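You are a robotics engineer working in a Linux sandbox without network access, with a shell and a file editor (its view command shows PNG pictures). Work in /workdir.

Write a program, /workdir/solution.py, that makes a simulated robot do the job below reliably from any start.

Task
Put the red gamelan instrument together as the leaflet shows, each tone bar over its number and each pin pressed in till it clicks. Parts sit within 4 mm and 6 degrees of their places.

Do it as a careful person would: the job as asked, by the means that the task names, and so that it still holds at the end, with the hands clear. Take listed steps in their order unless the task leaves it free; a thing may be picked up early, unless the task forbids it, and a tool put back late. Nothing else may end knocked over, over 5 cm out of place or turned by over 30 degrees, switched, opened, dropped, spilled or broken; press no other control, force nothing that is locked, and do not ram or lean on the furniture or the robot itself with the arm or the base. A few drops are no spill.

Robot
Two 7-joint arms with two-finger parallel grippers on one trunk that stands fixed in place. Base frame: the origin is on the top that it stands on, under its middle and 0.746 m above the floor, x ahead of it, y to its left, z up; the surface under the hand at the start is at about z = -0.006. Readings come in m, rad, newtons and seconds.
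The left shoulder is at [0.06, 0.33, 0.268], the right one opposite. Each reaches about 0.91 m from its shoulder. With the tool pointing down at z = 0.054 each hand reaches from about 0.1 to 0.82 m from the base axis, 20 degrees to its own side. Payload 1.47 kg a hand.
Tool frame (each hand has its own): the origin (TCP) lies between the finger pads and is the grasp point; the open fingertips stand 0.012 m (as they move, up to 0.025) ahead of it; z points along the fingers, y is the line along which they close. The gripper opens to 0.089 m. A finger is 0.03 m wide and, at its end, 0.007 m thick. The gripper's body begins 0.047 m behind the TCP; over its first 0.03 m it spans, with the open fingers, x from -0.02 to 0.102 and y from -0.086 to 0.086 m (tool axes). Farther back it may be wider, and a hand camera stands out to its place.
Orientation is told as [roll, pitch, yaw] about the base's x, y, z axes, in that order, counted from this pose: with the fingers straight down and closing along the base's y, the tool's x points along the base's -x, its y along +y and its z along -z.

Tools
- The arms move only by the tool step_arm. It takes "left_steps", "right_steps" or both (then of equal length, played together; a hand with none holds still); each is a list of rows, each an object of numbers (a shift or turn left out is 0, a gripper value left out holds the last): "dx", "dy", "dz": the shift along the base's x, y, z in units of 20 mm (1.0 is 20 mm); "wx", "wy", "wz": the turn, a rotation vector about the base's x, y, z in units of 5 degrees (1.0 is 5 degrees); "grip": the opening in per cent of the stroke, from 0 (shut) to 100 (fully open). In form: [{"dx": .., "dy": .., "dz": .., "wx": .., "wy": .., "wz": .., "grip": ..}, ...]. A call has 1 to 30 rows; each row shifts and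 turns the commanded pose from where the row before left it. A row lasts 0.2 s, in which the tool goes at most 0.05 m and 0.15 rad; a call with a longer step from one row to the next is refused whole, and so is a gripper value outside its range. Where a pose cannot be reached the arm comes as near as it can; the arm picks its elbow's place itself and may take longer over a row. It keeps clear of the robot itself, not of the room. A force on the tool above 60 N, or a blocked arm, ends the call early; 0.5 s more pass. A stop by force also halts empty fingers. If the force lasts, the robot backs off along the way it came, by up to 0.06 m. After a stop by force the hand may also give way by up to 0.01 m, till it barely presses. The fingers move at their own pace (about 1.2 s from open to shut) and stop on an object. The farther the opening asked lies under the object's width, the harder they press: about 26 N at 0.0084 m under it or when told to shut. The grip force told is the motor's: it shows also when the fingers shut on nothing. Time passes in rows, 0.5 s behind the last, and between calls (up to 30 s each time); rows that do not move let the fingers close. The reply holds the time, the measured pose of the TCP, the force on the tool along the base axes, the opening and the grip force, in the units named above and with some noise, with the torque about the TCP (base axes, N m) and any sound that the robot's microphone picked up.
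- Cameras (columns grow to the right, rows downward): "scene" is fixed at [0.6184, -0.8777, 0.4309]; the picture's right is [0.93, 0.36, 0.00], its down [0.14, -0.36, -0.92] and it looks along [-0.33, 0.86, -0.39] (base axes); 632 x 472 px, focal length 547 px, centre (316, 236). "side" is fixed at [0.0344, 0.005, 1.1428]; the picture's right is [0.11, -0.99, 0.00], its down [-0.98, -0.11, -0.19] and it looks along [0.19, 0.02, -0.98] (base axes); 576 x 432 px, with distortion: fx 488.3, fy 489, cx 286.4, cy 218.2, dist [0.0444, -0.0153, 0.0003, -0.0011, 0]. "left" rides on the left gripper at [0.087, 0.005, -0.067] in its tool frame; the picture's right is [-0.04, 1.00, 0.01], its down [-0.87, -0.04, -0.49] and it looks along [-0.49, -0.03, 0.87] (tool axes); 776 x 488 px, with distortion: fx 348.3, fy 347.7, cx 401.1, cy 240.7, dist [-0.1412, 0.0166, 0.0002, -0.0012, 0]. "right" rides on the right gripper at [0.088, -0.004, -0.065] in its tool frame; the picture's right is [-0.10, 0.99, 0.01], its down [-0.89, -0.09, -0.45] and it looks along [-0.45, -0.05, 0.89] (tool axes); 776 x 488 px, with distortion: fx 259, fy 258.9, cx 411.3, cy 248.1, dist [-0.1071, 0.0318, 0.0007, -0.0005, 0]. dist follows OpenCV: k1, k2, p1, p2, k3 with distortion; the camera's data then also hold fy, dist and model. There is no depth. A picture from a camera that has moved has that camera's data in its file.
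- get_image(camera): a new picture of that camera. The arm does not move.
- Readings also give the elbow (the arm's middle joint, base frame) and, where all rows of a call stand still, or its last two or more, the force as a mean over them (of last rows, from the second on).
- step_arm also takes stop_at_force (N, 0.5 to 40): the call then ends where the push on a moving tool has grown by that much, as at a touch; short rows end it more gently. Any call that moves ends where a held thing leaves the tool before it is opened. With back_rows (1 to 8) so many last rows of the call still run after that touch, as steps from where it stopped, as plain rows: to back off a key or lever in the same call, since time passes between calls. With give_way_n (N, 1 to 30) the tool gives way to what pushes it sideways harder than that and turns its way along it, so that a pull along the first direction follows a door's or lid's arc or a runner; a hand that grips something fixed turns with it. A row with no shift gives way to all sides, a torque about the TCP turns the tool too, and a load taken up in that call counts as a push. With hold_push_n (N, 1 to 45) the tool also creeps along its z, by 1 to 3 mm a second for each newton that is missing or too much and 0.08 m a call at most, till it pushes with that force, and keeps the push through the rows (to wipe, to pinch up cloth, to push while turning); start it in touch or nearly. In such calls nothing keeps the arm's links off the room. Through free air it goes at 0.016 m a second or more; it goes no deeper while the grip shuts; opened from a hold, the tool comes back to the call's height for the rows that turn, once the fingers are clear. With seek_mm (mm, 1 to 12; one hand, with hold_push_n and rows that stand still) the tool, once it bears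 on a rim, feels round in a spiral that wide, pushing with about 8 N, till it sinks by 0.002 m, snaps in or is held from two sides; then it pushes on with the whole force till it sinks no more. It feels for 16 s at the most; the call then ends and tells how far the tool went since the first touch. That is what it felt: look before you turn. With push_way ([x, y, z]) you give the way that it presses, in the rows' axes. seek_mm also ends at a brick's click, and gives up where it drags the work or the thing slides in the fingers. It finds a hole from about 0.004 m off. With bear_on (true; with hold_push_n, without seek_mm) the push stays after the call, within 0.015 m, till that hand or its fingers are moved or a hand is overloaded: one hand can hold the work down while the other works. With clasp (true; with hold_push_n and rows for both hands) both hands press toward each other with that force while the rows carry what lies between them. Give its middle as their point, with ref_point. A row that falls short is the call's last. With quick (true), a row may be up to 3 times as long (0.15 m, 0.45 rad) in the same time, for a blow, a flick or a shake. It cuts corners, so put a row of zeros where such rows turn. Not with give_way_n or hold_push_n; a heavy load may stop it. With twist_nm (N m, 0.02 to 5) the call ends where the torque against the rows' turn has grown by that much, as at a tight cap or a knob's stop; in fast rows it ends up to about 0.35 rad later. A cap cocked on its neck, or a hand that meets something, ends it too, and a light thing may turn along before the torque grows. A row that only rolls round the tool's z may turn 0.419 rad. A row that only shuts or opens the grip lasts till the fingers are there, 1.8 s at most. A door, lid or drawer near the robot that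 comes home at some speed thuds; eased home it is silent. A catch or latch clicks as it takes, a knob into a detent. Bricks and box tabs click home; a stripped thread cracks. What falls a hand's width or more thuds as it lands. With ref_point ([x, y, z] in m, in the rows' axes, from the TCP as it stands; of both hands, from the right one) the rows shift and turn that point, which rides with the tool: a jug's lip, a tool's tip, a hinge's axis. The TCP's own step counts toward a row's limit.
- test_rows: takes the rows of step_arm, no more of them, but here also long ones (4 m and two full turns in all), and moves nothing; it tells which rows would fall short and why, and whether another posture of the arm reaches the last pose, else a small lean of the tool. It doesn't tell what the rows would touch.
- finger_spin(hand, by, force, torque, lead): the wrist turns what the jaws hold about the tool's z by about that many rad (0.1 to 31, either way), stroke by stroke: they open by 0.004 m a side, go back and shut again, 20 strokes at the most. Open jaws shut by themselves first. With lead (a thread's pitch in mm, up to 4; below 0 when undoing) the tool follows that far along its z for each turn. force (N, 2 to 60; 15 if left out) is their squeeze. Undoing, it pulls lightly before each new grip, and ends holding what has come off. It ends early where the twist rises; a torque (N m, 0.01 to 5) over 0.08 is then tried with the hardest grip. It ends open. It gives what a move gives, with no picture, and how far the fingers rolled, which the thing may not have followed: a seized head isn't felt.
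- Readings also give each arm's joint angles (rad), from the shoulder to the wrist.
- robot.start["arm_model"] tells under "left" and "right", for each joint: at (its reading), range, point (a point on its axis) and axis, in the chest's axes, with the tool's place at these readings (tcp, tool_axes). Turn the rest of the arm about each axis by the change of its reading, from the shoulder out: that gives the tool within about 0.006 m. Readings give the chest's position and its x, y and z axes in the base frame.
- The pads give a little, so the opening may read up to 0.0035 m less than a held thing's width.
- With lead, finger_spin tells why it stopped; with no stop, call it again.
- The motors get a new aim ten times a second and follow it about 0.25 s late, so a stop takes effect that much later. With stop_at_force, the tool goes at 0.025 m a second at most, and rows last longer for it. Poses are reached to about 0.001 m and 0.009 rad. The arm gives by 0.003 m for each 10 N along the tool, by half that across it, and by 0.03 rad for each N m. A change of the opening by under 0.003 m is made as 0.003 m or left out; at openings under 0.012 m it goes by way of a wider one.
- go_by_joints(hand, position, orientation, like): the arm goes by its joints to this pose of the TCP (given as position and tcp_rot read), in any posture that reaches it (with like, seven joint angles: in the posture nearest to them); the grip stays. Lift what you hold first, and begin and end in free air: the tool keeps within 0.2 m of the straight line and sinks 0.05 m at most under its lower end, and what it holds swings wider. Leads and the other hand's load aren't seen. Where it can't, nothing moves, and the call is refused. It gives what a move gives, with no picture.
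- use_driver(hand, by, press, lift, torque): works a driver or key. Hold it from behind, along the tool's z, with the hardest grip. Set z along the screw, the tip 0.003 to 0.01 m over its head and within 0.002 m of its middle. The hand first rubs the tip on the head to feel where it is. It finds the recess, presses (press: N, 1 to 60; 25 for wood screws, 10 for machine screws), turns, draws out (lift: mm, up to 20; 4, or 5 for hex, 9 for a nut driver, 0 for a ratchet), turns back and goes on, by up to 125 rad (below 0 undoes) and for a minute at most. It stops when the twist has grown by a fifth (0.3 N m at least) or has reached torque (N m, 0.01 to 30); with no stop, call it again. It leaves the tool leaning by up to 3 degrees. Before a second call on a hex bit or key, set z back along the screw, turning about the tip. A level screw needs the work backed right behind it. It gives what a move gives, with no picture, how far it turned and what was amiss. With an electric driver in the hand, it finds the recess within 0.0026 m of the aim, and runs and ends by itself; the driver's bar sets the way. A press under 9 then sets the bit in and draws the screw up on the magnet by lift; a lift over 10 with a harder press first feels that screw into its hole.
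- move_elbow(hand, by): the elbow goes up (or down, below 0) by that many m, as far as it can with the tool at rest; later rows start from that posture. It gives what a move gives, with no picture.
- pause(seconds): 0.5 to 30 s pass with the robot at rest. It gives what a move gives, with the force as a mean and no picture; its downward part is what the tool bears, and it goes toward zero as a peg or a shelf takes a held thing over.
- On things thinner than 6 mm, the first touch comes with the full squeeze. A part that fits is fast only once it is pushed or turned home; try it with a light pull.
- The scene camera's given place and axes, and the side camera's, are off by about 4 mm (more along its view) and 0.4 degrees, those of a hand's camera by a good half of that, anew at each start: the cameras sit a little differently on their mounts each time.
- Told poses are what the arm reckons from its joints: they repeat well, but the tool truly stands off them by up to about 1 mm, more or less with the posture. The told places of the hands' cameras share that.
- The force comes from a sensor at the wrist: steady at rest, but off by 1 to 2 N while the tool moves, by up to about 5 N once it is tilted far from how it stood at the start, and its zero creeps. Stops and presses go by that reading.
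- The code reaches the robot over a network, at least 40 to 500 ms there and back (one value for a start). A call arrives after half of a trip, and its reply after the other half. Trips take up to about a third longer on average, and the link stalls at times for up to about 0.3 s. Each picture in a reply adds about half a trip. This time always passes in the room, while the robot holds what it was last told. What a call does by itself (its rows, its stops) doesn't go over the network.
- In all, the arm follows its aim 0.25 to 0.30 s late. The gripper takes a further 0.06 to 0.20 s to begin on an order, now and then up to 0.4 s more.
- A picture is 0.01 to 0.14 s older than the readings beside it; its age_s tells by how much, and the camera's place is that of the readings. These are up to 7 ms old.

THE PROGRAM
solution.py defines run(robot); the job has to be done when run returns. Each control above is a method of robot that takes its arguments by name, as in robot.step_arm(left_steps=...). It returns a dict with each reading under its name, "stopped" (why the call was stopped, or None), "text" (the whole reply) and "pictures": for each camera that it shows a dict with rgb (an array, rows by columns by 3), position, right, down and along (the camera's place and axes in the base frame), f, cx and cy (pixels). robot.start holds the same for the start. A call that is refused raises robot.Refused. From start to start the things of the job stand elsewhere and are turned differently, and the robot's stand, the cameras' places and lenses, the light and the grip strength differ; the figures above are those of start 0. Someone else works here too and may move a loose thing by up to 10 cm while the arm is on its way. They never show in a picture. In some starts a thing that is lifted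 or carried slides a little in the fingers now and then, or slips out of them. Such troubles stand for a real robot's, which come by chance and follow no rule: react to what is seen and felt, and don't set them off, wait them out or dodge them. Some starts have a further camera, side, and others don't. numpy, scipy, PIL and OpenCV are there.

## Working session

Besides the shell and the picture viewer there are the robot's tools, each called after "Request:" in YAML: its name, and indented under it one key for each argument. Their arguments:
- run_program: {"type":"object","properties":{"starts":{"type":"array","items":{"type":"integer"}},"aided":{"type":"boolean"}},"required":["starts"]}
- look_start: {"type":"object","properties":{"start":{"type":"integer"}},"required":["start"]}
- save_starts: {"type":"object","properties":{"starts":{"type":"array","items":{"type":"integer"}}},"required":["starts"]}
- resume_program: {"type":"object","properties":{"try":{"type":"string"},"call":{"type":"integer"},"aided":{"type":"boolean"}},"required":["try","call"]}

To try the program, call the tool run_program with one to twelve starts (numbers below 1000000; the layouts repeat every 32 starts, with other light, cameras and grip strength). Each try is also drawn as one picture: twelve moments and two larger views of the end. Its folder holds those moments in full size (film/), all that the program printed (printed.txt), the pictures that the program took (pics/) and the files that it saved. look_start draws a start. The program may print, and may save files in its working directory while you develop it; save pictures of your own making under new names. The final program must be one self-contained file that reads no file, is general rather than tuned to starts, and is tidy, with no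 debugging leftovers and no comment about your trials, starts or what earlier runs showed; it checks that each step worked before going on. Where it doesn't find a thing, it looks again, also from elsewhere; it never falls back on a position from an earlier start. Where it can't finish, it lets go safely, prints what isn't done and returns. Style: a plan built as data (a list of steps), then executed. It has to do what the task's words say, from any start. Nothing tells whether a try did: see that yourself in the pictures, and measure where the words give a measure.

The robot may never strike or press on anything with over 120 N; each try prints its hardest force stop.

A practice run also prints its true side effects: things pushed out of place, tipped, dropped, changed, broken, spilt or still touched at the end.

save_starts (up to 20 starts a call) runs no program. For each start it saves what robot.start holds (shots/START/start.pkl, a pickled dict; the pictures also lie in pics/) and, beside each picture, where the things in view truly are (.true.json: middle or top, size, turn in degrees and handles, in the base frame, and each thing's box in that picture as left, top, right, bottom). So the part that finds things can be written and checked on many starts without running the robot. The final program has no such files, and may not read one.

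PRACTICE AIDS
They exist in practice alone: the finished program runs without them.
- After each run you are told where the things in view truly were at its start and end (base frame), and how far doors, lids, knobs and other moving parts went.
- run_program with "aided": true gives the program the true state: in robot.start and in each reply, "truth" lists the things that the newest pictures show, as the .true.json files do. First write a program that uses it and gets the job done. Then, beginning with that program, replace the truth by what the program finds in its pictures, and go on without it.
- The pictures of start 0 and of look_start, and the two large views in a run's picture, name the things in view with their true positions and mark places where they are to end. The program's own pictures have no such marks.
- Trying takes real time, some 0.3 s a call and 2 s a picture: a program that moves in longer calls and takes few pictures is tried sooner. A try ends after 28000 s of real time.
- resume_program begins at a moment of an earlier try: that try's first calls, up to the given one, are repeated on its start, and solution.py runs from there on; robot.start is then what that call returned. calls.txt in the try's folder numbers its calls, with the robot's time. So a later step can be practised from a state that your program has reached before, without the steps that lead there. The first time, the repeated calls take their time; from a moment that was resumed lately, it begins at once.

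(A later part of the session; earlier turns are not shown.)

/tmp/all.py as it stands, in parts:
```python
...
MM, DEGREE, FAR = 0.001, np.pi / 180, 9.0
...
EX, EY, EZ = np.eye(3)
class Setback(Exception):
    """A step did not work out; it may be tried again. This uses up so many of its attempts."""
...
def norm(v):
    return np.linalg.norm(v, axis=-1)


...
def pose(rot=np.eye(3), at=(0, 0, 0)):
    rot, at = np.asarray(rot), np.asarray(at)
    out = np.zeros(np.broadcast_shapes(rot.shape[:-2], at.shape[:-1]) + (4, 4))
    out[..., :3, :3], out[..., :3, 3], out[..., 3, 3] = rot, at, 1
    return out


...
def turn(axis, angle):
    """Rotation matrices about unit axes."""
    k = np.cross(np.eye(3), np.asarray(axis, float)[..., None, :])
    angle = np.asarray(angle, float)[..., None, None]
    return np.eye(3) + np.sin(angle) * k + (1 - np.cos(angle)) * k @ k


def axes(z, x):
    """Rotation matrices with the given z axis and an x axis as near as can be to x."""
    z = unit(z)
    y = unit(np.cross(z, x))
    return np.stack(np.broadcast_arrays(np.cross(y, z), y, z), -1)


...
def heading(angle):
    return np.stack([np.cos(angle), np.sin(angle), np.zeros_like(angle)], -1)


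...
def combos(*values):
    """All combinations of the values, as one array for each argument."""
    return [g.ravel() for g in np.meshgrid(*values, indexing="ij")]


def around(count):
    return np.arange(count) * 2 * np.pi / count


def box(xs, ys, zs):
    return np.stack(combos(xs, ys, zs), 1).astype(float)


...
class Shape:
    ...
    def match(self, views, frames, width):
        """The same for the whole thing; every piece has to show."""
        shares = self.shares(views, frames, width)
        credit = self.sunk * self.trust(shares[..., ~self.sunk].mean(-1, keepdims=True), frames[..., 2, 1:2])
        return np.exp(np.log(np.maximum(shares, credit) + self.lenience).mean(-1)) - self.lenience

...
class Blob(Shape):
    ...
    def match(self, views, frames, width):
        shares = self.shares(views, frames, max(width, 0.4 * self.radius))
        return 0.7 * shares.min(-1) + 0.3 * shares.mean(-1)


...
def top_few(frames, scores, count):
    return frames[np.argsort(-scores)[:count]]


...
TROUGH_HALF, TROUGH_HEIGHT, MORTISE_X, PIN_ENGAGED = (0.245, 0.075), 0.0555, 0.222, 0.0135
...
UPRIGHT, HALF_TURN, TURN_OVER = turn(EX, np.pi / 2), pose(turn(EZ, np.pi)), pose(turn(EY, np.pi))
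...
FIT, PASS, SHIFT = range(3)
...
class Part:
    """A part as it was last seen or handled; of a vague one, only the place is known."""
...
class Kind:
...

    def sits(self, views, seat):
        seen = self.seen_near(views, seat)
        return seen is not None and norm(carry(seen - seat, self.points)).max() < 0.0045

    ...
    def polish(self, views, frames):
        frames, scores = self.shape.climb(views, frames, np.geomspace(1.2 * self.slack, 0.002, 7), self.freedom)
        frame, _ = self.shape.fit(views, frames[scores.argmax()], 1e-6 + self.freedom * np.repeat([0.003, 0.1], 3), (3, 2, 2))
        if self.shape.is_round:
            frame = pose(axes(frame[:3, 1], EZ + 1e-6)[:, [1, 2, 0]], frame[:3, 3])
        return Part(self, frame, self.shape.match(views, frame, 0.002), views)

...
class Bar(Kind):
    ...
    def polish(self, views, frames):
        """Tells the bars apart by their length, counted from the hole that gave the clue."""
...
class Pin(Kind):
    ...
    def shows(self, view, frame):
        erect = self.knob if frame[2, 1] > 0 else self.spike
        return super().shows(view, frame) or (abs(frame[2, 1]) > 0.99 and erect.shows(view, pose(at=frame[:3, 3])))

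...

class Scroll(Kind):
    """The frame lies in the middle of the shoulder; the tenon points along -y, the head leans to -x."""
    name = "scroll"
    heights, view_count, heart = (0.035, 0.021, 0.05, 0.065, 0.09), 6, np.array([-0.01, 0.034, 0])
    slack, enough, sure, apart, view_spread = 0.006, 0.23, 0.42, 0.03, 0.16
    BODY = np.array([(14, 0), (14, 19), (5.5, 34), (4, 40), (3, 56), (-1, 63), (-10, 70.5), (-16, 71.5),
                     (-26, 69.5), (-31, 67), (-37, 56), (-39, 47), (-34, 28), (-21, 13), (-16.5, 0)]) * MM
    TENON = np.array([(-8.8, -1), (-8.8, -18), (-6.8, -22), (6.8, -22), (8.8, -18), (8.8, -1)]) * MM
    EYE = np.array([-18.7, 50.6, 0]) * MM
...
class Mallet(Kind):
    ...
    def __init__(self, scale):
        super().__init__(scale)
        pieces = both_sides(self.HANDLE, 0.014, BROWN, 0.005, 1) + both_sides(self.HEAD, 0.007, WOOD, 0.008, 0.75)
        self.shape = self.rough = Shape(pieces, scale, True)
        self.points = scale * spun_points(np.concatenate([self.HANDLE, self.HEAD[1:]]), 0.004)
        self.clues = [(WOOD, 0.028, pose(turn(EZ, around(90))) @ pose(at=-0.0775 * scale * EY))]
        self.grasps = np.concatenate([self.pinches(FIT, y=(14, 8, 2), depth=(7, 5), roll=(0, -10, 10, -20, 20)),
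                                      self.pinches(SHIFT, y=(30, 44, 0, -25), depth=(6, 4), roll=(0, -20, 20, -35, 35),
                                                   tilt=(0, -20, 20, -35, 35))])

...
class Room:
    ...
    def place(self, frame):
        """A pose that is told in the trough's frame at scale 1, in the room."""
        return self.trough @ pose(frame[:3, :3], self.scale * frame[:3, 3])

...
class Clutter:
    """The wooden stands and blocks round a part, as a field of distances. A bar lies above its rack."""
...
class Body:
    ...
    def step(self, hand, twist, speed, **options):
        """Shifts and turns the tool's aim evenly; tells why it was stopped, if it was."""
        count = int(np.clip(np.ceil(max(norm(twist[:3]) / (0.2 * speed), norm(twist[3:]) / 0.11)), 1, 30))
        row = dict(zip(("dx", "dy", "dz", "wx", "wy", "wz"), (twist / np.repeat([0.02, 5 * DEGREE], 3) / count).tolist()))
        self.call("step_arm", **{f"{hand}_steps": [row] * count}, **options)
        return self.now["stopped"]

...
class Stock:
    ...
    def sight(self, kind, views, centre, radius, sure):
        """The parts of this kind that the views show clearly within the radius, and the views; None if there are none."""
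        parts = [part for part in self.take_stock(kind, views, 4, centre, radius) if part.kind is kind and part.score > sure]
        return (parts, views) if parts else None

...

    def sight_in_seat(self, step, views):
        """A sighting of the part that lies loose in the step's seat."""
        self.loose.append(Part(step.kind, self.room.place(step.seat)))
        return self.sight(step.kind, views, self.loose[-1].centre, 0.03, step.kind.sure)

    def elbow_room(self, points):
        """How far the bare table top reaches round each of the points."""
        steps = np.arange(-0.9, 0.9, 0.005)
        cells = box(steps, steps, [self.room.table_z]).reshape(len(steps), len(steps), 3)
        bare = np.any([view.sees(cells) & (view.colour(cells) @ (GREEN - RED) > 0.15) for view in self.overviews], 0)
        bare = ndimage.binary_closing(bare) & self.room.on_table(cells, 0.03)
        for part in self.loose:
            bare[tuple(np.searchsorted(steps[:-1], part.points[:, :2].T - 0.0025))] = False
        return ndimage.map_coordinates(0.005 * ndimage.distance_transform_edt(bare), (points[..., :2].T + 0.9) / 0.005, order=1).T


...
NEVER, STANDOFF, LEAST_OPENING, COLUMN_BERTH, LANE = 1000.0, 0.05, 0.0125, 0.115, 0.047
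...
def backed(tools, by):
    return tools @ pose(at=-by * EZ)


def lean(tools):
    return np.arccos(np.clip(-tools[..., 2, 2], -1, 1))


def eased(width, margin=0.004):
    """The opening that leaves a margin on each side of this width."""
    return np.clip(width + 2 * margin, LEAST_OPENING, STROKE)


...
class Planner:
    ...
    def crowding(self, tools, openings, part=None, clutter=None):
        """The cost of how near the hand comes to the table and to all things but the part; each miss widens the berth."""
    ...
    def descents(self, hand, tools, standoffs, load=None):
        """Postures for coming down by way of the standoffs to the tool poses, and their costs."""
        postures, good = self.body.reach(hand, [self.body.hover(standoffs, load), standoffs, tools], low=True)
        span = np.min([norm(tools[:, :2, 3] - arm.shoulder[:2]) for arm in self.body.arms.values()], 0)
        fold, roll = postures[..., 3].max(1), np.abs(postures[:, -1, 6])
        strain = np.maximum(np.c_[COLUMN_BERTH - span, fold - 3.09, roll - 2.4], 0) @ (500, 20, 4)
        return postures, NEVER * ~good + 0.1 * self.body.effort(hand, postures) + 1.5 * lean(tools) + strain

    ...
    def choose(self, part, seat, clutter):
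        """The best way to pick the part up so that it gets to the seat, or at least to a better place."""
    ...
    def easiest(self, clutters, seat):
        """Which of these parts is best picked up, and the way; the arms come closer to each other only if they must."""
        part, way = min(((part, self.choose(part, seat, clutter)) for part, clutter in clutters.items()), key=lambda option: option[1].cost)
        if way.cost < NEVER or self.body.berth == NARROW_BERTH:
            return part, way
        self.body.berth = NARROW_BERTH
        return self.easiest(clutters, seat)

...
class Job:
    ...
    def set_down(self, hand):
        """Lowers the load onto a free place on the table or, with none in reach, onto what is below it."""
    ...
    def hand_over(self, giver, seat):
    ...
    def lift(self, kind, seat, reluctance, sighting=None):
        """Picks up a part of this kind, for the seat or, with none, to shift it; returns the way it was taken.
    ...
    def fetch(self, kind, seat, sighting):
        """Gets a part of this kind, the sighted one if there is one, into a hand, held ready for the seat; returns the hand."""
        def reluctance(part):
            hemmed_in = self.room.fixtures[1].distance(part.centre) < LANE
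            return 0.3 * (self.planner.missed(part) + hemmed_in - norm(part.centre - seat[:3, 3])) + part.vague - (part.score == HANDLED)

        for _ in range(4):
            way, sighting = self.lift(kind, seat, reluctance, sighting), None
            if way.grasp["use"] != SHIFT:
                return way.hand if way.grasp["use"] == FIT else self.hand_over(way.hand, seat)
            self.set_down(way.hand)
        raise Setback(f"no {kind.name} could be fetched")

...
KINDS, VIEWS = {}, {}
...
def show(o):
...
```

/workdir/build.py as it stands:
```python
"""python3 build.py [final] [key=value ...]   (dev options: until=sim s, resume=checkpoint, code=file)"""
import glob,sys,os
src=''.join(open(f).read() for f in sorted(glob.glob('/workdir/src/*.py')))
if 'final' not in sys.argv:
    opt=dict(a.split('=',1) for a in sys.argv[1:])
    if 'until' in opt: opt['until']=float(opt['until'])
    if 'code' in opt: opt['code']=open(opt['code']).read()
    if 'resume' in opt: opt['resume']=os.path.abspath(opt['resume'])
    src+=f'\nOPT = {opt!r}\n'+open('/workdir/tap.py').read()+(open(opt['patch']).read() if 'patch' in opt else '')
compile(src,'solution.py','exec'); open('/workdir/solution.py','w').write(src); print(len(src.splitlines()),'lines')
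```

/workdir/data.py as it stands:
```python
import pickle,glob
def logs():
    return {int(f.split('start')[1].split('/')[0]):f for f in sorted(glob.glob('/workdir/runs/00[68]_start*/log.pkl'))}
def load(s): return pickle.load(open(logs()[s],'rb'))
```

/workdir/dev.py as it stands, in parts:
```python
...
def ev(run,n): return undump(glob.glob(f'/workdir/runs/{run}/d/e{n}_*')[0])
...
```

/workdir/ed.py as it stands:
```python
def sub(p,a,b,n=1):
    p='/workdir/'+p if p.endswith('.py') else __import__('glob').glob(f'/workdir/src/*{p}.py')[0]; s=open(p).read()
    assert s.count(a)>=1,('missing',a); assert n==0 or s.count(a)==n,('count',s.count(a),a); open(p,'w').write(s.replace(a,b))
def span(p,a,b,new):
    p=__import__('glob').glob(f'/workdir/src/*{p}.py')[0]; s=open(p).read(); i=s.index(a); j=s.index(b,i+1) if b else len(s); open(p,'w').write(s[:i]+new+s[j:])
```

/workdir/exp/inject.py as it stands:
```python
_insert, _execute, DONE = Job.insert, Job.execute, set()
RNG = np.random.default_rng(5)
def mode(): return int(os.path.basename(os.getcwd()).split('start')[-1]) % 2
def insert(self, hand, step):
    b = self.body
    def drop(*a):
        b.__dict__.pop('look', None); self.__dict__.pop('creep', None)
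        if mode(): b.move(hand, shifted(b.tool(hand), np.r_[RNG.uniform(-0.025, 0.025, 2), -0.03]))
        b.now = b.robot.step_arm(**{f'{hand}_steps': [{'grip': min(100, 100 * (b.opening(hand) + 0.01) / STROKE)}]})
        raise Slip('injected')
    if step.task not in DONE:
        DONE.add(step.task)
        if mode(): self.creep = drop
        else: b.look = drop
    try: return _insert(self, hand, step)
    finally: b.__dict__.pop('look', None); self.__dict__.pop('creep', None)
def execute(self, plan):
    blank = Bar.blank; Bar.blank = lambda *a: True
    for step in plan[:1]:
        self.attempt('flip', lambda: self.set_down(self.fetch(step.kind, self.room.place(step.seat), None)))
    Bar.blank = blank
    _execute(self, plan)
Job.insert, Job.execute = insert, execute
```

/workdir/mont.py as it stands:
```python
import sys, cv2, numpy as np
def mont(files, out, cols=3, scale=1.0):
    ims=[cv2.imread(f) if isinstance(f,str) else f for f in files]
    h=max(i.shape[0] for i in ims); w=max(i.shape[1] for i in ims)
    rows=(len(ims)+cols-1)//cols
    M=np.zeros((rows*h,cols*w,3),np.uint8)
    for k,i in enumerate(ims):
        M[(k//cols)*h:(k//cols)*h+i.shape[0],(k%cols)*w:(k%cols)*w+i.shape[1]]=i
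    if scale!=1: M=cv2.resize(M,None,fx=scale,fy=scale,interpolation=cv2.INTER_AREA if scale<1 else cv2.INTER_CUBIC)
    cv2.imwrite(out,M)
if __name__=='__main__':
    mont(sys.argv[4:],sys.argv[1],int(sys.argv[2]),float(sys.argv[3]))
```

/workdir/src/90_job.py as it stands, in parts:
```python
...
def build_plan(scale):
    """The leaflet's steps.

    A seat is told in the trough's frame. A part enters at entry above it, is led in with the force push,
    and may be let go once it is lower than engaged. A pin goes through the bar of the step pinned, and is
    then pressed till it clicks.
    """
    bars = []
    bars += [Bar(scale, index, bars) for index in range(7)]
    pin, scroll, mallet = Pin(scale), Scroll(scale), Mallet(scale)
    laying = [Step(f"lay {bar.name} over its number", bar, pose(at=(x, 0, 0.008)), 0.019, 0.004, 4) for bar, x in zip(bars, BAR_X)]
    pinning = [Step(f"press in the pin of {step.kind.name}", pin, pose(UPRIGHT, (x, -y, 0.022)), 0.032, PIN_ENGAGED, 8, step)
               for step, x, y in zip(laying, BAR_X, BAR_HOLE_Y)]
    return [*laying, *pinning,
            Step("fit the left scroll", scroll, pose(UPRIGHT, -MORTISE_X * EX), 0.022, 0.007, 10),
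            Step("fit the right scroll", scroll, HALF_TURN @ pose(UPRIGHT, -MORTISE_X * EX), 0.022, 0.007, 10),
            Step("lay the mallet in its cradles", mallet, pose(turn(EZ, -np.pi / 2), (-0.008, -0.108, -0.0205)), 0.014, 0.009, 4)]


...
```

```bash
cd /workdir && cat tap.py | head -120; grep -n "injected\|does not go in" runs/042_start170/log.txt | cut -c1-150
```

```text
# ======================= development tap (never in the final file) =======================
import pickle, time, os, sys, io, traceback, types
np.set_printoptions(precision=1, suppress=True, linewidth=200)
G = globals(); D = types.SimpleNamespace(n=0, t=0, log=None, job=None, plan=None, ev=0, truth=None, t0=time.time())
def say(*a):
    if D.log: print(f"[{D.n} {D.t:.0f}s]", *a, file=D.log, flush=True)
    else: print(*a)
class Pk(pickle.Pickler):
    def persistent_id(self, o):
        if isinstance(o, View): return ('view', o.path, o.frame.tolist(), getattr(o, 'gains', None), o.depth.astype(np.float16).tobytes())
        if isinstance(o, Kind): return ('kind', o.name, float(o.scale))
        if isinstance(o, Tap): return ('robot',)
        if isinstance(o, Step): return ('step', o.task, float(o.kind.scale))
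        if isinstance(o, (Way, Goal, Step, Meeting)): return ('tuple', type(o).__name__, tuple(o))
        if isinstance(o, type) and G.get(o.__name__) is o and o.__name__ in OWN: return ('class', o.__name__)
OWN = 'Part Room Body Stock Planner Job Arm Solid Clutter'.split()
KINDS, VIEWS = {}, {}
Part.vague = False
def plan_of(scale):
    if scale not in KINDS: KINDS[scale] = _build_plan(scale)
    return KINDS[scale]
_build_plan = build_plan
def build_plan(scale): return plan_of(float(scale))
class Un(pickle.Unpickler):
    def persistent_load(self, p):
        if p[0] == 'view':
            if p[1] not in VIEWS:
                cam, pic = pickle.load(open(p[1], 'rb')); pic['rgb'] = cv2.imdecode(pic['rgb'], 1)
                v = View.__new__(View); _view_init(v, cam, pic, [], MAST[:1]); v.path = p[1]; v.raw = pic['rgb']
                v.correct(inv(v.frame) @ np.array(p[2]), np.ones(3) if p[3] is None else p[3])
                v.depth = np.frombuffer(p[4], np.float16).astype(float).reshape(v.depth.shape); VIEWS[p[1]] = v
            return VIEWS[p[1]]
        if p[0] == 'kind': return next(s.kind for s in plan_of(p[2]) if s.kind.name == p[1])
        if p[0] == 'step': return next(s for s in plan_of(p[2]) if s.task == p[1])
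        if p[0] == 'tuple': return G[p[1]](*p[2]) if len(p[2]) == len(G[p[1]]._fields) else p[2]
        return G[p[1]] if p[0] == 'class' else None
def dump(o, f):
    import gzip
    with gzip.open(f, 'wb', 1) as h: Pk(h).dump(o)
def undump(f):
    import gzip
    return Un(gzip.open(f, 'rb')).load()
_view_init, _correct = View.__init__, View.correct
def view_init(self, camera, picture, solids, balls):
    _view_init(self, camera, picture, solids, balls)
    if D.log:
        self.path = f'{D.dir}/v{D.n}.pkl'; pickle.dump((camera, dict(picture, rgb=cv2.imencode('.png', picture['rgb'], [cv2.IMWRITE_PNG_COMPRESSION, 1])[1])), open(f'd/v{D.n}.pkl', 'wb'))
def correct(self, fix, gains): self.gains = np.array(gains).tolist(); _correct(self, fix, gains)
View.__init__, View.correct = view_init, correct
class Halt(BaseException): pass
class Tap:
    def __init__(s, robot): s.robot, s.start, s.Refused = robot, robot.start, robot.Refused
    def __getattr__(s, name):
        def f(**k):
            D.n += 1
            try: r = getattr(s.robot, name)(**k)
            except s.Refused as e: say('REFUSED', name, k.get('hand'), D.job.body.joints(k.get('hand', 'left')).round(2).tolist(), np.round(k.get('like', []), 2).tolist(), e); raise
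            if r.get('truth'): D.truth = r['truth']
            if name == 'get_image':
                for h, load in (D.job.body.loads.items() if hasattr(D.job, 'stock') and r.get('truth') else []):
                    if load and h == k['camera']:
                        T = D.job.body.tool(h); mid = {'pin': (0, -17, 0), 'scroll': (-12.5, 25, 0)}.get(load.kind.name, (0, 0, 0)); c = carry(T @ load.frame, np.array(mid) * MM * load.kind.scale)
                        t = min(r['truth'], key=lambda t: norm(t['centre'] - c))
                        if norm(t['centre'] - c) < 0.05: say('   . HELD', load.kind.name, (t['centre'] - c) @ T[:3, :3] * 1e3, 'tilt', t.get('tilt'))
                return r
            D.t = r['time']; h = k.get('hand') or ('left' if 'left_steps' in k else 'right')
            extra = {a: b for a, b in r.items() if not a.startswith(('left', 'right', 'chest', 'head')) and a not in ('time', 'text', 'pictures', 'truth') and b}
            rows = k.get(h + '_steps', [])
            d = np.sum([[w.get(a, 0) * 20 for a in ('dx', 'dy', 'dz')] for w in rows], 0) if rows else ''
            say('   .', h[0], name[:2], d, *[f'{a[:9]}={b}' for a, b in k.items() if np.isscalar(b) and a != 'hand'], 'p', np.array(r[h + '_position']) * 1e3, 'F', np.array(r[h + '_contact_force']),
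                f"w {r[h + '_gripper_width'] * 1e3:.1f}", *['TOUCH' if 'as much as was asked' in str(b) else f'{a}: {b}' for a, b in extra.items() if not a.startswith(('stopped ', 'stops so'))])
            if name == 'go_by_joints':
                q = np.array(r[h + '_joint angles']); B = D.job.body; A = B.arms[h]
                print(D.n, h, *B.joints(h), *np.round(k['like'], 3), *q, round(A.outreach(np.array([k['like']]))[0], 3), round(B.gap(h, q[None])[0], 3), round(r['time'] - B.now['time'], 2), file=open('joints.txt', 'a'))
            if extra: print(D.n, r['text'], file=open('texts.txt', 'a'))
            if D.t > OPT.get('until', 1e9): raise Halt
            return r
        return f
def tw(f): return np.r_[f[:3, 3] * 1e3, np.degrees(Rotation.from_matrix(f[:3, :3]).as_rotvec())]
def show(o):
    if isinstance(o, Part): return f'<{o.kind.name} {o.centre * 1e3} {o.score:.2f}>'
    if isinstance(o, Way): return f'Way({o.cost:.1f} {o.hand} ' + (f"use {o.grasp['use']} c {o.grasp['cost']:.1f} w {o.grasp['width'] * 1e3:.0f} o {o.opening * 1e3:.0f})" if o.hand else ')')
    if isinstance(o, Goal): return f'Goal({o.cost:.1f} lean {np.degrees(lean(o.tool)):.0f})'
    if isinstance(o, Step): return o.task
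    if isinstance(o, Kind): return o.name
    if isinstance(o, (list, tuple)): return ' '.join(filter(None, map(show, o)))
    if isinstance(o, (str, bool, np.bool_)): return str(o)
    if isinstance(o, float): return f'{o:.4g}'
    return ''
def watch(cls, name, save=False, before=None, after=None):
    if not hasattr(cls, name): return
    inner = getattr(cls, name)
    def f(self, *a, **k):
        tag = ''
        if save and D.log: D.ev += 1; tag = f'e{D.ev}'; dump(dict(job=D.job, args=a, n=D.n, truth=D.truth), f'd/{tag}_{name}.gz')
        pre = before(self, *a) if before else None; t = time.process_time(); A = show(a)
        if name in ('carry_out', 'pick_up', 'hand_over', 'insert', 'press', 'set_down'): say('>>', name, tag, A)
        try: r = inner(self, *a, **k)
        except Setback as e: say('!!', name, tag, e); raise
        if name not in ('carry_out', 'pick_up', 'hand_over', 'insert', 'press', 'set_down'):
            say(name, tag, A, '->', after(self, pre, r, *a) if after else show(r), f'({time.process_time() - t:.1f}s)')
        return r
    setattr(cls, name, f)
def install():
    for n in ('carry_out', 'pick_up', 'hand_over', 'insert', 'set_down', 'make_room'): watch(Job, n, True)
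    watch(Job, 'press'); watch(Stock, 'take_stock', True); watch(Planner, 'choose', True); watch(Stock, 'sits', True); watch(Kind, 'seen_near', False, None, lambda s, p, r, v, f: None if r is None else tw(inv(f) @ r))
    watch(Job, 'measure_load', True, lambda s, h, *a: s.body.loads[h].frame, lambda s, p, r, h, *a: f'{tw(pose(at=-0.018 * EZ) @ s.body.loads[h].frame @ inv(p) @ pose(at=0.018 * EZ))}')
    watch(Room, 'trough_drift', False, None, lambda s, p, r, *a: tw(inv(s.trough) @ r @ s.trough))
    watch(Room, 'follow_trough', False, lambda s, *a: s.trough, lambda s, p, r, *a: tw(inv(p) @ s.trough))
_run, _job_init = run, Job.__init__
def job_init(self, robot): D.job = self; _job_init(self, robot)
Job.__init__ = job_init
def run(robot):
    os.makedirs('d', exist_ok=True); D.log = open('log.txt', 'w'); D.dir = '/workdir/runs/' + os.path.basename(os.getcwd()) + '/d'; install(); tap = Tap(robot)
    say(os.getcwd())
    try:
        if OPT.get('resume'):
            c = undump(OPT['resume'].replace('@', os.path.basename(os.getcwd()).split('start')[-1])); job = D.job = c['job']; job.body.robot = tap; job.__dict__.setdefault('begun', set()); D.n = c['n']
            job.body.call('pause', seconds=0.5)
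93:[103 224s] !! insert e15 injected
94:[103 224s] !! carry_out e10 injected
127:[130 276s] !! insert e23 injected
128:[130 276s] !! carry_out e19 injected
173:[168 344s] !! insert e32 injected
174:[168 344s] !! carry_out e27 injected
307:[295 545s] !! insert e43 the pin does not go in
308:[295 545s] !! carry_out e33 the pin does not go in
412:[390 721s] !! insert e58 injected
413:[390 721s] !! carry_out e51 injected
523:[494 880s] !! insert e69 the pin does not go in
524:[494 880s] !! carry_out e59 the pin does not go in
597:[558 1014s] !! insert e81 injected
598:[558 1014s] !! carry_out e77 injected
656:[607 1115s] !! insert e93 injected
657:[607 1115s] !! carry_out e89 injected
```

```bash
cd /workdir && ./lg 042_start170 166 180 | grep -v ' [lr] [sg][to] '; echo; ./lg 042_start170 294 330 | grep -v ' [lr] [sg][to] '; echo;  ./lg 042_start170 389 400 | grep -v ' [lr] [sg][to] '; echo; ./lg 042_start170 493 520 | grep -v ' [lr] [sg][to] '; echo 160; grep -n "injected\|does not go in" runs/042_start160/log.txt | cut -c1-150
```

```text
[168 344s] !! insert e32 injected
[168 344s] !! carry_out e27 injected
[170 347s] >> carry_out e33 press in the pin of tone bar 3
[177 355s] trough_drift 0 -> [0.3 -0. 0. 0. 0. -0. ] (0.0s)
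[177 355s] follow_trough -> [0. 0. 0. 0. 0. -0.] (0.0s)
[177 355s] trough_drift -> [0.3 -0. 0. 0. 0. -0. ] (0.0s)
[177 355s] sits e34 press in the pin of tone bar 3 -> False (0.1s)

[295 545s] !! insert e43 the pin does not go in
[295 545s] !! carry_out e33 the pin does not go in
[296 546s] >> set_down e44 right
[303 565s] >> carry_out e45 press in the pin of tone bar 3
[310 574s] trough_drift 0 -> [-0.4 0.1 0. 0. 0. 0.1] (0.0s)
[310 574s] follow_trough -> [0. 0. 0. 0. 0. -0.] (0.0s)
[310 574s] trough_drift -> [-0.4 0.1 0. 0. 0. 0.1] (0.0s)
[310 574s] sits e46 press in the pin of tone bar 3 -> True (0.1s)
[310 574s] take_stock e47 pin 0.03 -> <pin [279.5 66.9 67.9] 0.69> (1.4s)
[310 574s] choose e48 <pin [279.5 66.9 67.9] 0.69> -> Way(1.6 right use 0 c 0.0 w 16 o 28) (2.1s)
[310 574s] >> pick_up e49 <pin [279.5 66.9 67.9] 0.69> Way(1.6 right use 0 c 0.0 w 16 o 28)
[318 591s] >> insert e50 right press in the pin of tone bar 3
[321 596s] seen_near -> [-1.5 -0.3 -0.1 -0. -0. 0.4] (0.1s)
[326 602s] seen_near -> [-1.4 -0.5 -0.1 -0. -0. 0.3] (0.1s)

[390 721s] !! insert e58 injected
[390 721s] !! carry_out e51 injected
[392 723s] >> carry_out e59 press in the pin of tone bar 4
[399 732s] trough_drift 0 -> [-0.6 -0.1 0. 0. 0. 0. ] (0.1s)
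[399 732s] follow_trough -> [0. 0. 0. 0. 0. -0.] (0.1s)
[399 732s] trough_drift -> [-0.6 -0.1 0. 0. 0. 0. ] (0.0s)
[399 732s] sits e60 press in the pin of tone bar 4 -> False (0.1s)

[494 880s] !! insert e69 the pin does not go in
[494 880s] !! carry_out e59 the pin does not go in
[495 881s] >> set_down e70 left
[503 904s] >> carry_out e71 press in the pin of tone bar 4
[510 913s] trough_drift 0 -> [0.2 0.1 0. 0. 0. -0. ] (0.0s)
[510 913s] follow_trough -> [0. 0. 0. 0. 0. -0.] (0.0s)
[510 913s] trough_drift -> [0.2 0.1 0. 0. 0. -0. ] (0.0s)
[510 913s] sits e72 press in the pin of tone bar 4 -> True (0.1s)
[510 913s] take_stock e73 pin 0.03 -> <pin [294.5 3.2 62.4] 0.65> (1.4s)
[510 913s] choose e74 <pin [294.5 3.2 62.4] 0.65> -> Way(2.3 left use 0 c 0.0 w 16 o 28) (2.3s)
[510 913s] >> pick_up e75 <pin [294.5 3.2 62.4] 0.65> Way(2.3 left use 0 c 0.0 w 16 o 28)
[519 933s] >> insert e76 left press in the pin of tone bar 4
160
137:[144 348s] !! insert e24 injected
138:[144 348s] !! carry_out e19 injected
171:[171 401s] !! insert e32 injected
172:[171 401s] !! carry_out e28 injected
218:[210 484s] !! insert e41 injected
219:[210 484s] !! carry_out e36 injected
287:[272 610s] !! insert e52 injected
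288:[272 610s] !! carry_out e45 injected
414:[393 818s] !! insert e62 the pin does not go in
415:[393 818s] !! carry_out e53 the pin does not go in
485:[454 953s] !! insert e74 injected
486:[454 953s] !! carry_out e70 injected
544:[503 1058s] !! insert e86 injected
545:[503 1058s] !! carry_out e82 injected
```

```bash
cd /workdir && cat > exp/lean.py <<'E'
from dev import *
import re
for run in sorted(glob.glob('/workdir/runs/0[34]*')):
    if not os.path.exists(run+'/log.txt'): continue
    for m in re.finditer(r'sits e(\d+) press in the pin.*-> (\w+)',open(run+'/log.txt').read()):
        r=os.path.basename(run)
        try: c=ev(r,m[1])
        except Exception as e: continue
        job=c['job']; step,V=c['args']; k=step.kind; seat=job.room.place(step.seat)
        starts=pose(at=seat[:3,3]+box((-0.008,-0.004,0,0.004,0.008),(-0.008,-0.004,0,0.004,0.008),np.arange(0.007,0.04,0.005)))
        starts=top_few(starts,k.knob.shape.match(V,starts,0.003),4)
        kn=k.knob.polish(V,starts)
        # whole pin through the hole
        yaw,tilt,up=combos(around(12),np.array([0,7,14,21,28])*DEGREE,np.arange(0.008,0.034,0.004))
        hole=seat[:3,3]-0.012*k.scale*EZ
        F=pose(turn(heading(yaw),tilt)@UPRIGHT,hole)@pose(at=(0.012+up[:,None])*k.scale*EY)
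        sc=k.shape.match(V,F,0.003); p=k.polish(V,top_few(F,sc,3))
        print(r,m[1],m[2],'knob',(kn.frame[:3,3]-seat[:3,3])*1e3,round(kn.score,2),'| pin',round(sc.max(),2),(p.frame[:3,3]-seat[:3,3])*1e3,p.frame[:3,1],round(p.score,2),flush=True)
        VIEWS.clear()
E
./py exp/lean.py 2>&1 | sed 's/\(\.[0-9]\)[0-9]* /\1 /g' | tail -40
```

```text
042_start160 43 True knob [-0.1 -0.4 13.462] 0.8 | pin 0.2 [ 0.9 -8.5 35.993] [ 0.0 -0.3  0.947] 0.28
042_start160 54 False knob [ 0.1 -0.6 14.627] 0.8 | pin 0.2 [ 0.7 -9.0 35.308] [-0.0 -0.3  0.924] 0.17
042_start160 65 True knob [0.4 1.5 1.321] 0.9 | pin 0.2 [ 1.1 -9.0 32.274] [-0.0 -0.4  0.9  ] 0.19
042_start165 47 False knob [ 0.9 -9.2  32.417] 0.0 | pin 0.0 [ 7.2  25.1 28.995] [-0.0  0.1  0.978] 0.04
042_start165 53 False knob [-1.8 -7.4 31.6 ] 0.0 | pin 0.0 [ 5.5 27.0 33.596] [-0.0  0.1  0.977] 0.06
042_start165 68 False knob [-3.8 -9.8 19.435] 0.1 | pin 0.0 [-3.0 -6.4 34.456] [-0.0  0.3  0.943] 0.14
042_start170 34 False knob [ 0.1  5.5 13.948] 0.7 | pin 0.1 [-1.1  4.6 29.012] [-0.1  0.0  0.991] 0.14
042_start170 46 True knob [-3.5   1.9  6.536] 0.7 | pin 0.1 [-14.8   7.7  32.198] [-0.4  0.2  0.866] 0.09
042_start170 60 False knob [ 0.3 -0.4 15.082] 0.5 | pin 0.1 [ 1.3 -6.4 31.082] [ 0.0 -0.2  0.976] 0.07
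042_start170 72 True knob [ 0.7 -1.7  1.254] 0.6 | pin 0.1 [-3.3 -0.4 34.017] [-0.1 -0.0  0.992] 0.11
042_start171 48 False knob [3.5 0.2 7.211] 0.0 | pin 0.0 [-20.7 -10.9  25.799] [-0.4 -0.2  0.837] 0.04
042_start171 62 False knob [ 2.1  6.2 30.312] 0.0 | pin 0.0 [-11.5  -6.7  26.157] [-0.1 -0.1  0.977] 0.03
```

```bash
cd /workdir && cat > /tmp/e.py <<'E'
from ed import *
span('kinds','''    def sits(self, views, seat):
        """A pin need not be pressed home yet."""''','class Scroll','''    def standing_in(self, views, seat):
        """The likeliest pin that stands in the seat's hole, however deep; it may lean a little."""
        sideways = np.linspace(-0.008, 0.008, 5)
        heads = pose(at=seat[:3, 3] + box(sideways, sideways, np.arange(0, 0.02, 0.0035)))
        knob = self.knob.polish(views, top_few(heads, self.knob.shape.match(views, heads, self.slack), 4))
        head = knob.frame[:3, 3]
        return Part(self, pose(axes([*(head - seat[:3, 3])[:2], 0.035], EX) @ UPRIGHT, head), knob.score, views)

    def sits(self, views, seat):
        """A pin need not be pressed home yet."""
        pin = self.standing_in(views, seat)
        miss = pin.frame[:3, 3] - seat[:3, 3]
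        return pin.score > 0.3 and norm(miss[:2]) < 0.005 + 0.4 * max(miss[2], 0) and -0.008 < miss[2] < 0.02


''')
sub('kinds','abs(frame[2, 1]) > 0.99 and erect','abs(frame[2, 1]) > 0.95 and erect')
sub('kinds','y=(30, 44, 0, -25), depth=(6, 4)','y=(30, 44, 0, -25, -50, -75), depth=(6, 4)')
span('stock','    def sight_in_seat','    def elbow_room','''    def sight_in_seat(self, step, views):
        """A sighting of the part that lies loose in the step's seat."""
        kind, seat = step.kind, self.room.place(step.seat)
        part = kind.standing_in(views, seat) if step.pinned else Part(kind, seat)
        self.loose.append(part)
        return ([part], views) if step.pinned else self.sight(kind, views, part.centre, 0.03, kind.sure)

''')
sub('job','''        """Gets a part of this kind, the sighted one if there is one, into a hand, held ready for the seat; returns the hand."""''',
'''        """Gets a part of this kind, the sighted one if there is one, into a hand, held ready for the seat; returns the hand.

        A bar that has been turned over is set down first, to see which way its number reads.
        """''')
span('job','''        for _ in range(4):
            way, sighting''','''        raise Setback(f"no {kind.name} could be fetched")''','''        for _ in range(5):
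            way, sighting = self.lift(kind, seat, reluctance, sighting), None
            use = way.grasp["use"]
            hand = self.hand_over(way.hand, seat) if use == PASS else way.hand
            if use == FIT or (use == PASS and not isinstance(kind, Bar)):
                return hand
            self.set_down(hand)
''')
E
PYTHONPATH=. python3 /tmp/e.py && grep -n PIN_ENGAGED src/*.py | cut -c1-140
cat > exp/lean.py <<'E'
from dev import *
import re
for run in sorted(glob.glob('/workdir/runs/0*')):
    if not os.path.exists(run+'/log.txt'): continue
    for m in re.finditer(r'sits e(\d+) press in the pin.*-> (\w+)',open(run+'/log.txt').read()):
        r=os.path.basename(run)
        try: c=ev(r,m[1])
        except Exception as e: continue
        job=c['job']; step,V=c['args']; k=step.kind; seat=job.room.place(step.seat)
        p=k.standing_in(V,seat); s=k.sits(V,seat); out=''
        if s:
            parts,_=job.stock.sight_in_seat(step,V)
            out=show(job.planner.easiest({q:Clutter(job.room,q,V) for q in parts},seat)[1])
        print(r,m[1],m[2],s,((p.frame[:3,3]-seat[:3,3])*1e3).round(1),p.frame[:3,1].round(2),round(p.score,2),out,flush=True)
        VIEWS.clear()
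E
./py exp/lean.py 2>&1 | tail -30; grep -n "choose e.*mallet" runs/042_start171/log.txt | cut -c1-150 | head -8
```

```text
src/30_trough.py:6:TROUGH_HALF, TROUGH_HEIGHT, MORTISE_X, PIN_ENGAGED = (0.245, 0.075), 0.0555, 0.222, 0.0135
src/90_job.py:21:    pinning = [Step(f"press in the pin of {step.kind.name}", pin, pose(UPRIGHT, (x, -y, 0.022)), 0.032, PIN_ENGAGED, 8, ste
Traceback (most recent call last):
  File "/workdir/exp/lean.py", line 13, in <module>
    out=show(job.planner.easiest({q:Clutter(job.room,q,V) for q in parts},seat)[1])
             ~~~~~~~~~~~~~~~~~~~^^^^^^^^^^^^^^^^^^^^^^^^^^^^^^^^^^^^^^^^^^^^^^^
  File "/tmp/all.py", line 1745, in easiest
    part, way = min(((part, self.choose(part, seat, clutter)) for part, clutter in clutters.items()), key=lambda option: option[1].cost)
                ~~~^^^^^^^^^^^^^^^^^^^^^^^^^^^^^^^^^^^^^^^^^^^^^^^^^^^^^^^^^^^^^^^^^^^^^^^^^^^^^^^^^^^^^^^^^^^^^^^^^^^^^^^^^^^^^^^^^^^^^
  File "/tmp/all.py", line 1745, in <genexpr>
    part, way = min(((part, self.choose(part, seat, clutter)) for part, clutter in clutters.items()), key=lambda option: option[1].cost)
                            ~~~~~~~~~~~^^^^^^^^^^^^^^^^^^^^^
  File "/tmp/all.py", line 1734, in choose
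    for way in self.pickups(part, use, clutter) if trouble < best.cost else []:
               ~~~~~~~~~~~~^^^^^^^^^^^^^^^^^^^^
  File "/tmp/all.py", line 1724, in pickups
    postures, extra = self.descents(hand, tools[batch], backed(tools[batch], STANDOFF))
                      ~~~~~~~~~~~~~^^^^^^^^^^^^^^^^^^^^^^^^^^^^^^^^^^^^^^^^^^^^^^^^^^^^
  File "/tmp/all.py", line 1655, in descents
    postures, good = self.body.reach(hand, [self.body.hover(standoffs, load), standoffs, tools], low=True)
                     ~~~~~~~~~~~~~~~^^^^^^^^^^^^^^^^^^^^^^^^^^^^^^^^^^^^^^^^^^^^^^^^^^^^^^^^^^^^^^^^^^^^^^
  File "/tmp/all.py", line 1271, in reach
    good &= self.gap(hand, q) > 0.004
            ~~~~~~~~^^^^^^^^^
  File "/tmp/all.py", line 1260, in gap
    trunk = np.concatenate([MAST, other.column, [[*other.shoulder, self.berth]]])
                                                                   ^^^^^^^^^^
AttributeError: 'Body' object has no attribute 'berth'
593:[576 1168s] choose e99 <mallet [ 449.3 -215.    23.2] 0.74> -> Way(4.1 right use 0 c 0.7 w 13 o 25) (0.3s)
653:[648 1282s] choose e108 <mallet [ 79.  259.7  10.5] 0.61> -> Way(17.4 left use 2 c 0.9 w 12 o 24) (0.2s)
681:[672 1323s] choose e114 <mallet [ 72.1 259.3  10.5] 0.57> -> Way(26.7 left use 2 c 0.9 w 12 o 24) (0.2s)
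705:[692 1355s] choose e120 <mallet [ 71.7 259.5   5.9] 0.68> -> Way(1000.0 None ) (0.2s)
706:[692 1355s] choose e121 <mallet [ 71.7 259.5   5.9] 0.68> -> Way(1000.0 None ) (0.2s)
725:[708 1382s] choose e126 <mallet [ 71.8 259.4   6.1] 0.71> -> Way(1000.0 None ) (0.2s)
726:[708 1382s] choose e127 <mallet [ 71.8 259.4   6.1] 0.71> -> Way(1000.0 None ) (0.1s)
745:[724 1408s] choose e132 <mallet [ 71.8 259.6   6. ] 0.67> -> Way(1000.0 None ) (0.2s)
```

```bash
cd /workdir && sed -i 's/^import re$/import re; Body.berth=WIDE_BERTH/' exp/lean.py && cat >> exp/lean.py <<'E'
for e in (108,114,120,126):
    c=ev('042_start171',e); job=c['job']; part,seat,cl=c['args']; w=job.planner.choose(part,seat,cl); print(e,show(part),show(w))
E
./py exp/lean.py 2>&1 | tail -40
```

```text
027_start83 107 True True [-1.  -0.  -1.3] [-0.03 -0.    1.  ] 0.55 Way(7.3 right use 0 c 0.5 w 14 o 26)
027_start83 109 False True [-0.6 -0.7 -1.9] [-0.02 -0.02  1.  ] 0.48 Way(7.2 right use 0 c 0.5 w 14 o 26)
027_start83 124 True True [ 0.4 -0.2 -2.8] [ 0.01 -0.    1.  ] 0.56 Way(6.8 right use 0 c 0.5 w 14 o 20)
027_start83 126 True True [-0.6 -0.7 -2.7] [-0.02 -0.02  1.  ] 0.52 Way(6.2 right use 0 c 0.5 w 14 o 20)
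027_start83 128 True True [-0.7  0.3 -2. ] [-0.02  0.01  1.  ] 0.55 Way(6.9 right use 0 c 0.5 w 14 o 20)
027_start83 130 False True [-0.8  0.3 -3.2] [-0.02  0.01  1.  ] 0.48 Way(6.2 right use 0 c 0.5 w 14 o 20)
027_start83 144 False True [ 0.   0.  -2.9] [0. 0. 1.] 0.49 Way(6.1 right use 0 c 0.5 w 14 o 20)
027_start83 150 True True [ 0.1 -0.2  2.5] [ 0.   -0.01  1.  ] 0.61 Way(4.9 left use 0 c 0.2 w 14 o 26)
027_start83 152 True True [0.3 0.3 2.9] [0.01 0.01 1.  ] 0.61 Way(4.7 left use 0 c 0.2 w 14 o 26)
027_start83 154 True True [ 0.3  0.4 -2.6] [0.01 0.01 1.  ] 0.49 Way(6.2 right use 0 c 0.5 w 14 o 20)
027_start83 156 False True [-0.4  0.5 -2.4] [-0.01  0.01  1.  ] 0.5 Way(6.3 right use 0 c 0.5 w 14 o 20)
042_start160 43 True True [-0.1 -0.4 13.5] [-0.   -0.01  1.  ] 0.88 Way(1.3 right use 0 c 0.0 w 16 o 28)
042_start160 54 False True [ 0.2 -0.7 14.6] [ 0.   -0.02  1.  ] 0.88 Way(1.3 right use 0 c 0.0 w 16 o 28)
042_start160 65 True True [0.5 1.5 1.3] [0.01 0.04 1.  ] 0.9 Way(2.3 right use 0 c 0.0 w 16 o 28)
042_start165 47 False False [ 3.6 -3.5 -0.8] [ 0.1  -0.1   0.99] 0.02 
042_start165 53 False False [  3.2 -11.8  22.8] [ 0.09 -0.32  0.94] 0.05 
042_start165 68 False False [ -4.5 -13.9  13. ] [-0.12 -0.37  0.92] 0.15 
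042_start170 34 False True [ 0.1  5.6 14. ] [0.   0.16 0.99] 0.71 Way(2.5 right use 0 c 0.0 w 16 o 28)
042_start170 46 True True [-3.5  2.   6.5] [-0.1   0.06  0.99] 0.69 Way(1.8 right use 0 c 0.0 w 16 o 28)
042_start170 60 False True [ 0.4 -0.5 14.7] [ 0.01 -0.01  1.  ] 0.59 Way(1.2 right use 0 c 0.0 w 16 o 28)
042_start170 72 True True [ 0.7 -1.7  1.3] [ 0.02 -0.05  1.  ] 0.65 Way(2.5 right use 0 c 0.0 w 16 o 28)
042_start171 48 False False [ 4.  -1.1  3. ] [ 0.11 -0.03  0.99] 0.03 
042_start171 62 False False [-4.1 -0.3  4.4] [-0.12 -0.01  0.99] 0.05 
108 <mallet [ 79.029 259.749  10.546] 0.61> Way(17.4 left use 2 c 0.9 w 12 o 24)
114 <mallet [ 72.114 259.346  10.546] 0.57> Way(12.2 left use 2 c 3.2 w 12 o 24)
120 <mallet [ 71.684 259.468   5.859] 0.68> Way(1000.0 None )
126 <mallet [ 71.811 259.367   6.12 ] 0.71> Way(1000.0 None )
```

```bash
cd /workdir && cat > exp/m1.py <<'E'
from dev import *
for e in (114,120):
    c=ev('042_start171',e); job=c['job']; part,seat,cl=c['args']; P=job.planner
    print(e,part.frame[:3,3]*1e3,part.frame[:3,1],job.room.table_z)
    g=part.kind.grasps[part.kind.grasps['use']==SHIFT]; T=part.frame@g['tool']; ok=lean(T)<0.8; g,T=g[ok],T[ok]
    cr=P.crowding(T,eased(g['width'],0.003),part,cl); _,de=P.descents('left',T,backed(T,STANDOFF)); _,dr=P.descents('right',T,backed(T,STANDOFF))
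    print(len(g),(cr<NEVER).sum(),(de<NEVER).sum(),(dr<NEVER).sum(),((cr<NEVER)&(de<NEVER)).sum())
    print(np.unique((T[cr<NEVER][:,:3,3]*100).round(0),axis=0)[:20].tolist())
    print(np.unique((T[de<NEVER][:,:3,3]*100).round(0),axis=0)[:20].tolist())
E
./py exp/m1.py
```

```text
114 [ 72.357 259.355  10.546] [-0.999 -0.039  0.   ] -0.006480992982069937
504 59 100 9 39
[[2.0, 25.0, 3.0], [3.0, 25.0, 3.0], [10.0, 25.0, 3.0], [11.0, 25.0, 3.0], [12.0, 25.0, 3.0], [13.0, 25.0, 3.0], [13.0, 26.0, 3.0], [14.0, 25.0, 3.0], [15.0, 25.0, 3.0], [15.0, 26.0, 3.0], [15.0, 27.0, 3.0], [16.0, 26.0, 3.0], [16.0, 27.0, 3.0]]
[[2.0, 25.0, 3.0], [3.0, 25.0, 3.0], [4.0, 25.0, 3.0], [5.0, 25.0, 3.0], [7.0, 25.0, 3.0], [8.0, 25.0, 3.0], [9.0, 25.0, 3.0], [10.0, 25.0, 3.0], [11.0, 25.0, 3.0], [11.0, 26.0, 3.0], [12.0, 25.0, 3.0], [13.0, 25.0, 3.0], [13.0, 26.0, 3.0], [13.0, 27.0, 3.0], [14.0, 25.0, 3.0], [15.0, 25.0, 3.0], [15.0, 26.0, 3.0], [16.0, 26.0, 3.0], [16.0, 27.0, 3.0]]
120 [ 71.927 259.477   5.839] [-0.996 -0.039  0.083] -0.006480992982069937
552 0 88 15 0
[]
[[2.0, 25.0, 2.0], [2.0, 25.0, 3.0], [3.0, 25.0, 2.0], [3.0, 25.0, 3.0], [4.0, 25.0, 2.0], [4.0, 25.0, 3.0], [8.0, 25.0, 2.0], [10.0, 25.0, 2.0], [11.0, 25.0, 2.0], [11.0, 26.0, 2.0], [12.0, 25.0, 2.0], [13.0, 25.0, 2.0], [13.0, 26.0, 2.0], [13.0, 27.0, 2.0], [14.0, 25.0, 2.0], [15.0, 25.0, 1.0], [15.0, 25.0, 2.0], [15.0, 26.0, 2.0], [15.0, 27.0, 1.0], [15.0, 27.0, 2.0]]
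```

```bash
cd /workdir && cat > /tmp/e.py <<'E'
from ed import *
sub('kinds','y=(30, 44, 0, -25, -50, -75), depth=(6, 4)','y=(30, 44, 0, -25, -50, -75), depth=(6, 4, 2)')
sub('trough','TROUGH_HALF, TROUGH_HEIGHT, MORTISE_X, PIN_ENGAGED = (0.245, 0.075), 0.0555, 0.222, 0.0135','TROUGH_HALF, TROUGH_HEIGHT, MORTISE_X = (0.245, 0.075), 0.0555, 0.222')
sub('job','0.032, PIN_ENGAGED, 8, step','0.032, 0.0135, 8, step')
E
PYTHONPATH=. python3 /tmp/e.py; ./py exp/lean.py | tail -4; python3 build.py until=1700 patch=exp/inject.py only=2,3,9,10
```

```text
108 <mallet [ 79.029 259.749  10.546] 0.61> Way(17.1 left use 2 c 1.5 w 12 o 24)
114 <mallet [ 72.114 259.346  10.546] 0.57> Way(12.2 left use 2 c 3.2 w 12 o 24)
120 <mallet [ 71.684 259.468   5.859] 0.68> Way(31.3 left use 2 c 1.4 w 12 o 24)
126 <mallet [ 71.811 259.367   6.12 ] 0.71> Way(31.6 left use 2 c 1.4 w 12 o 24)
2320 lines
```

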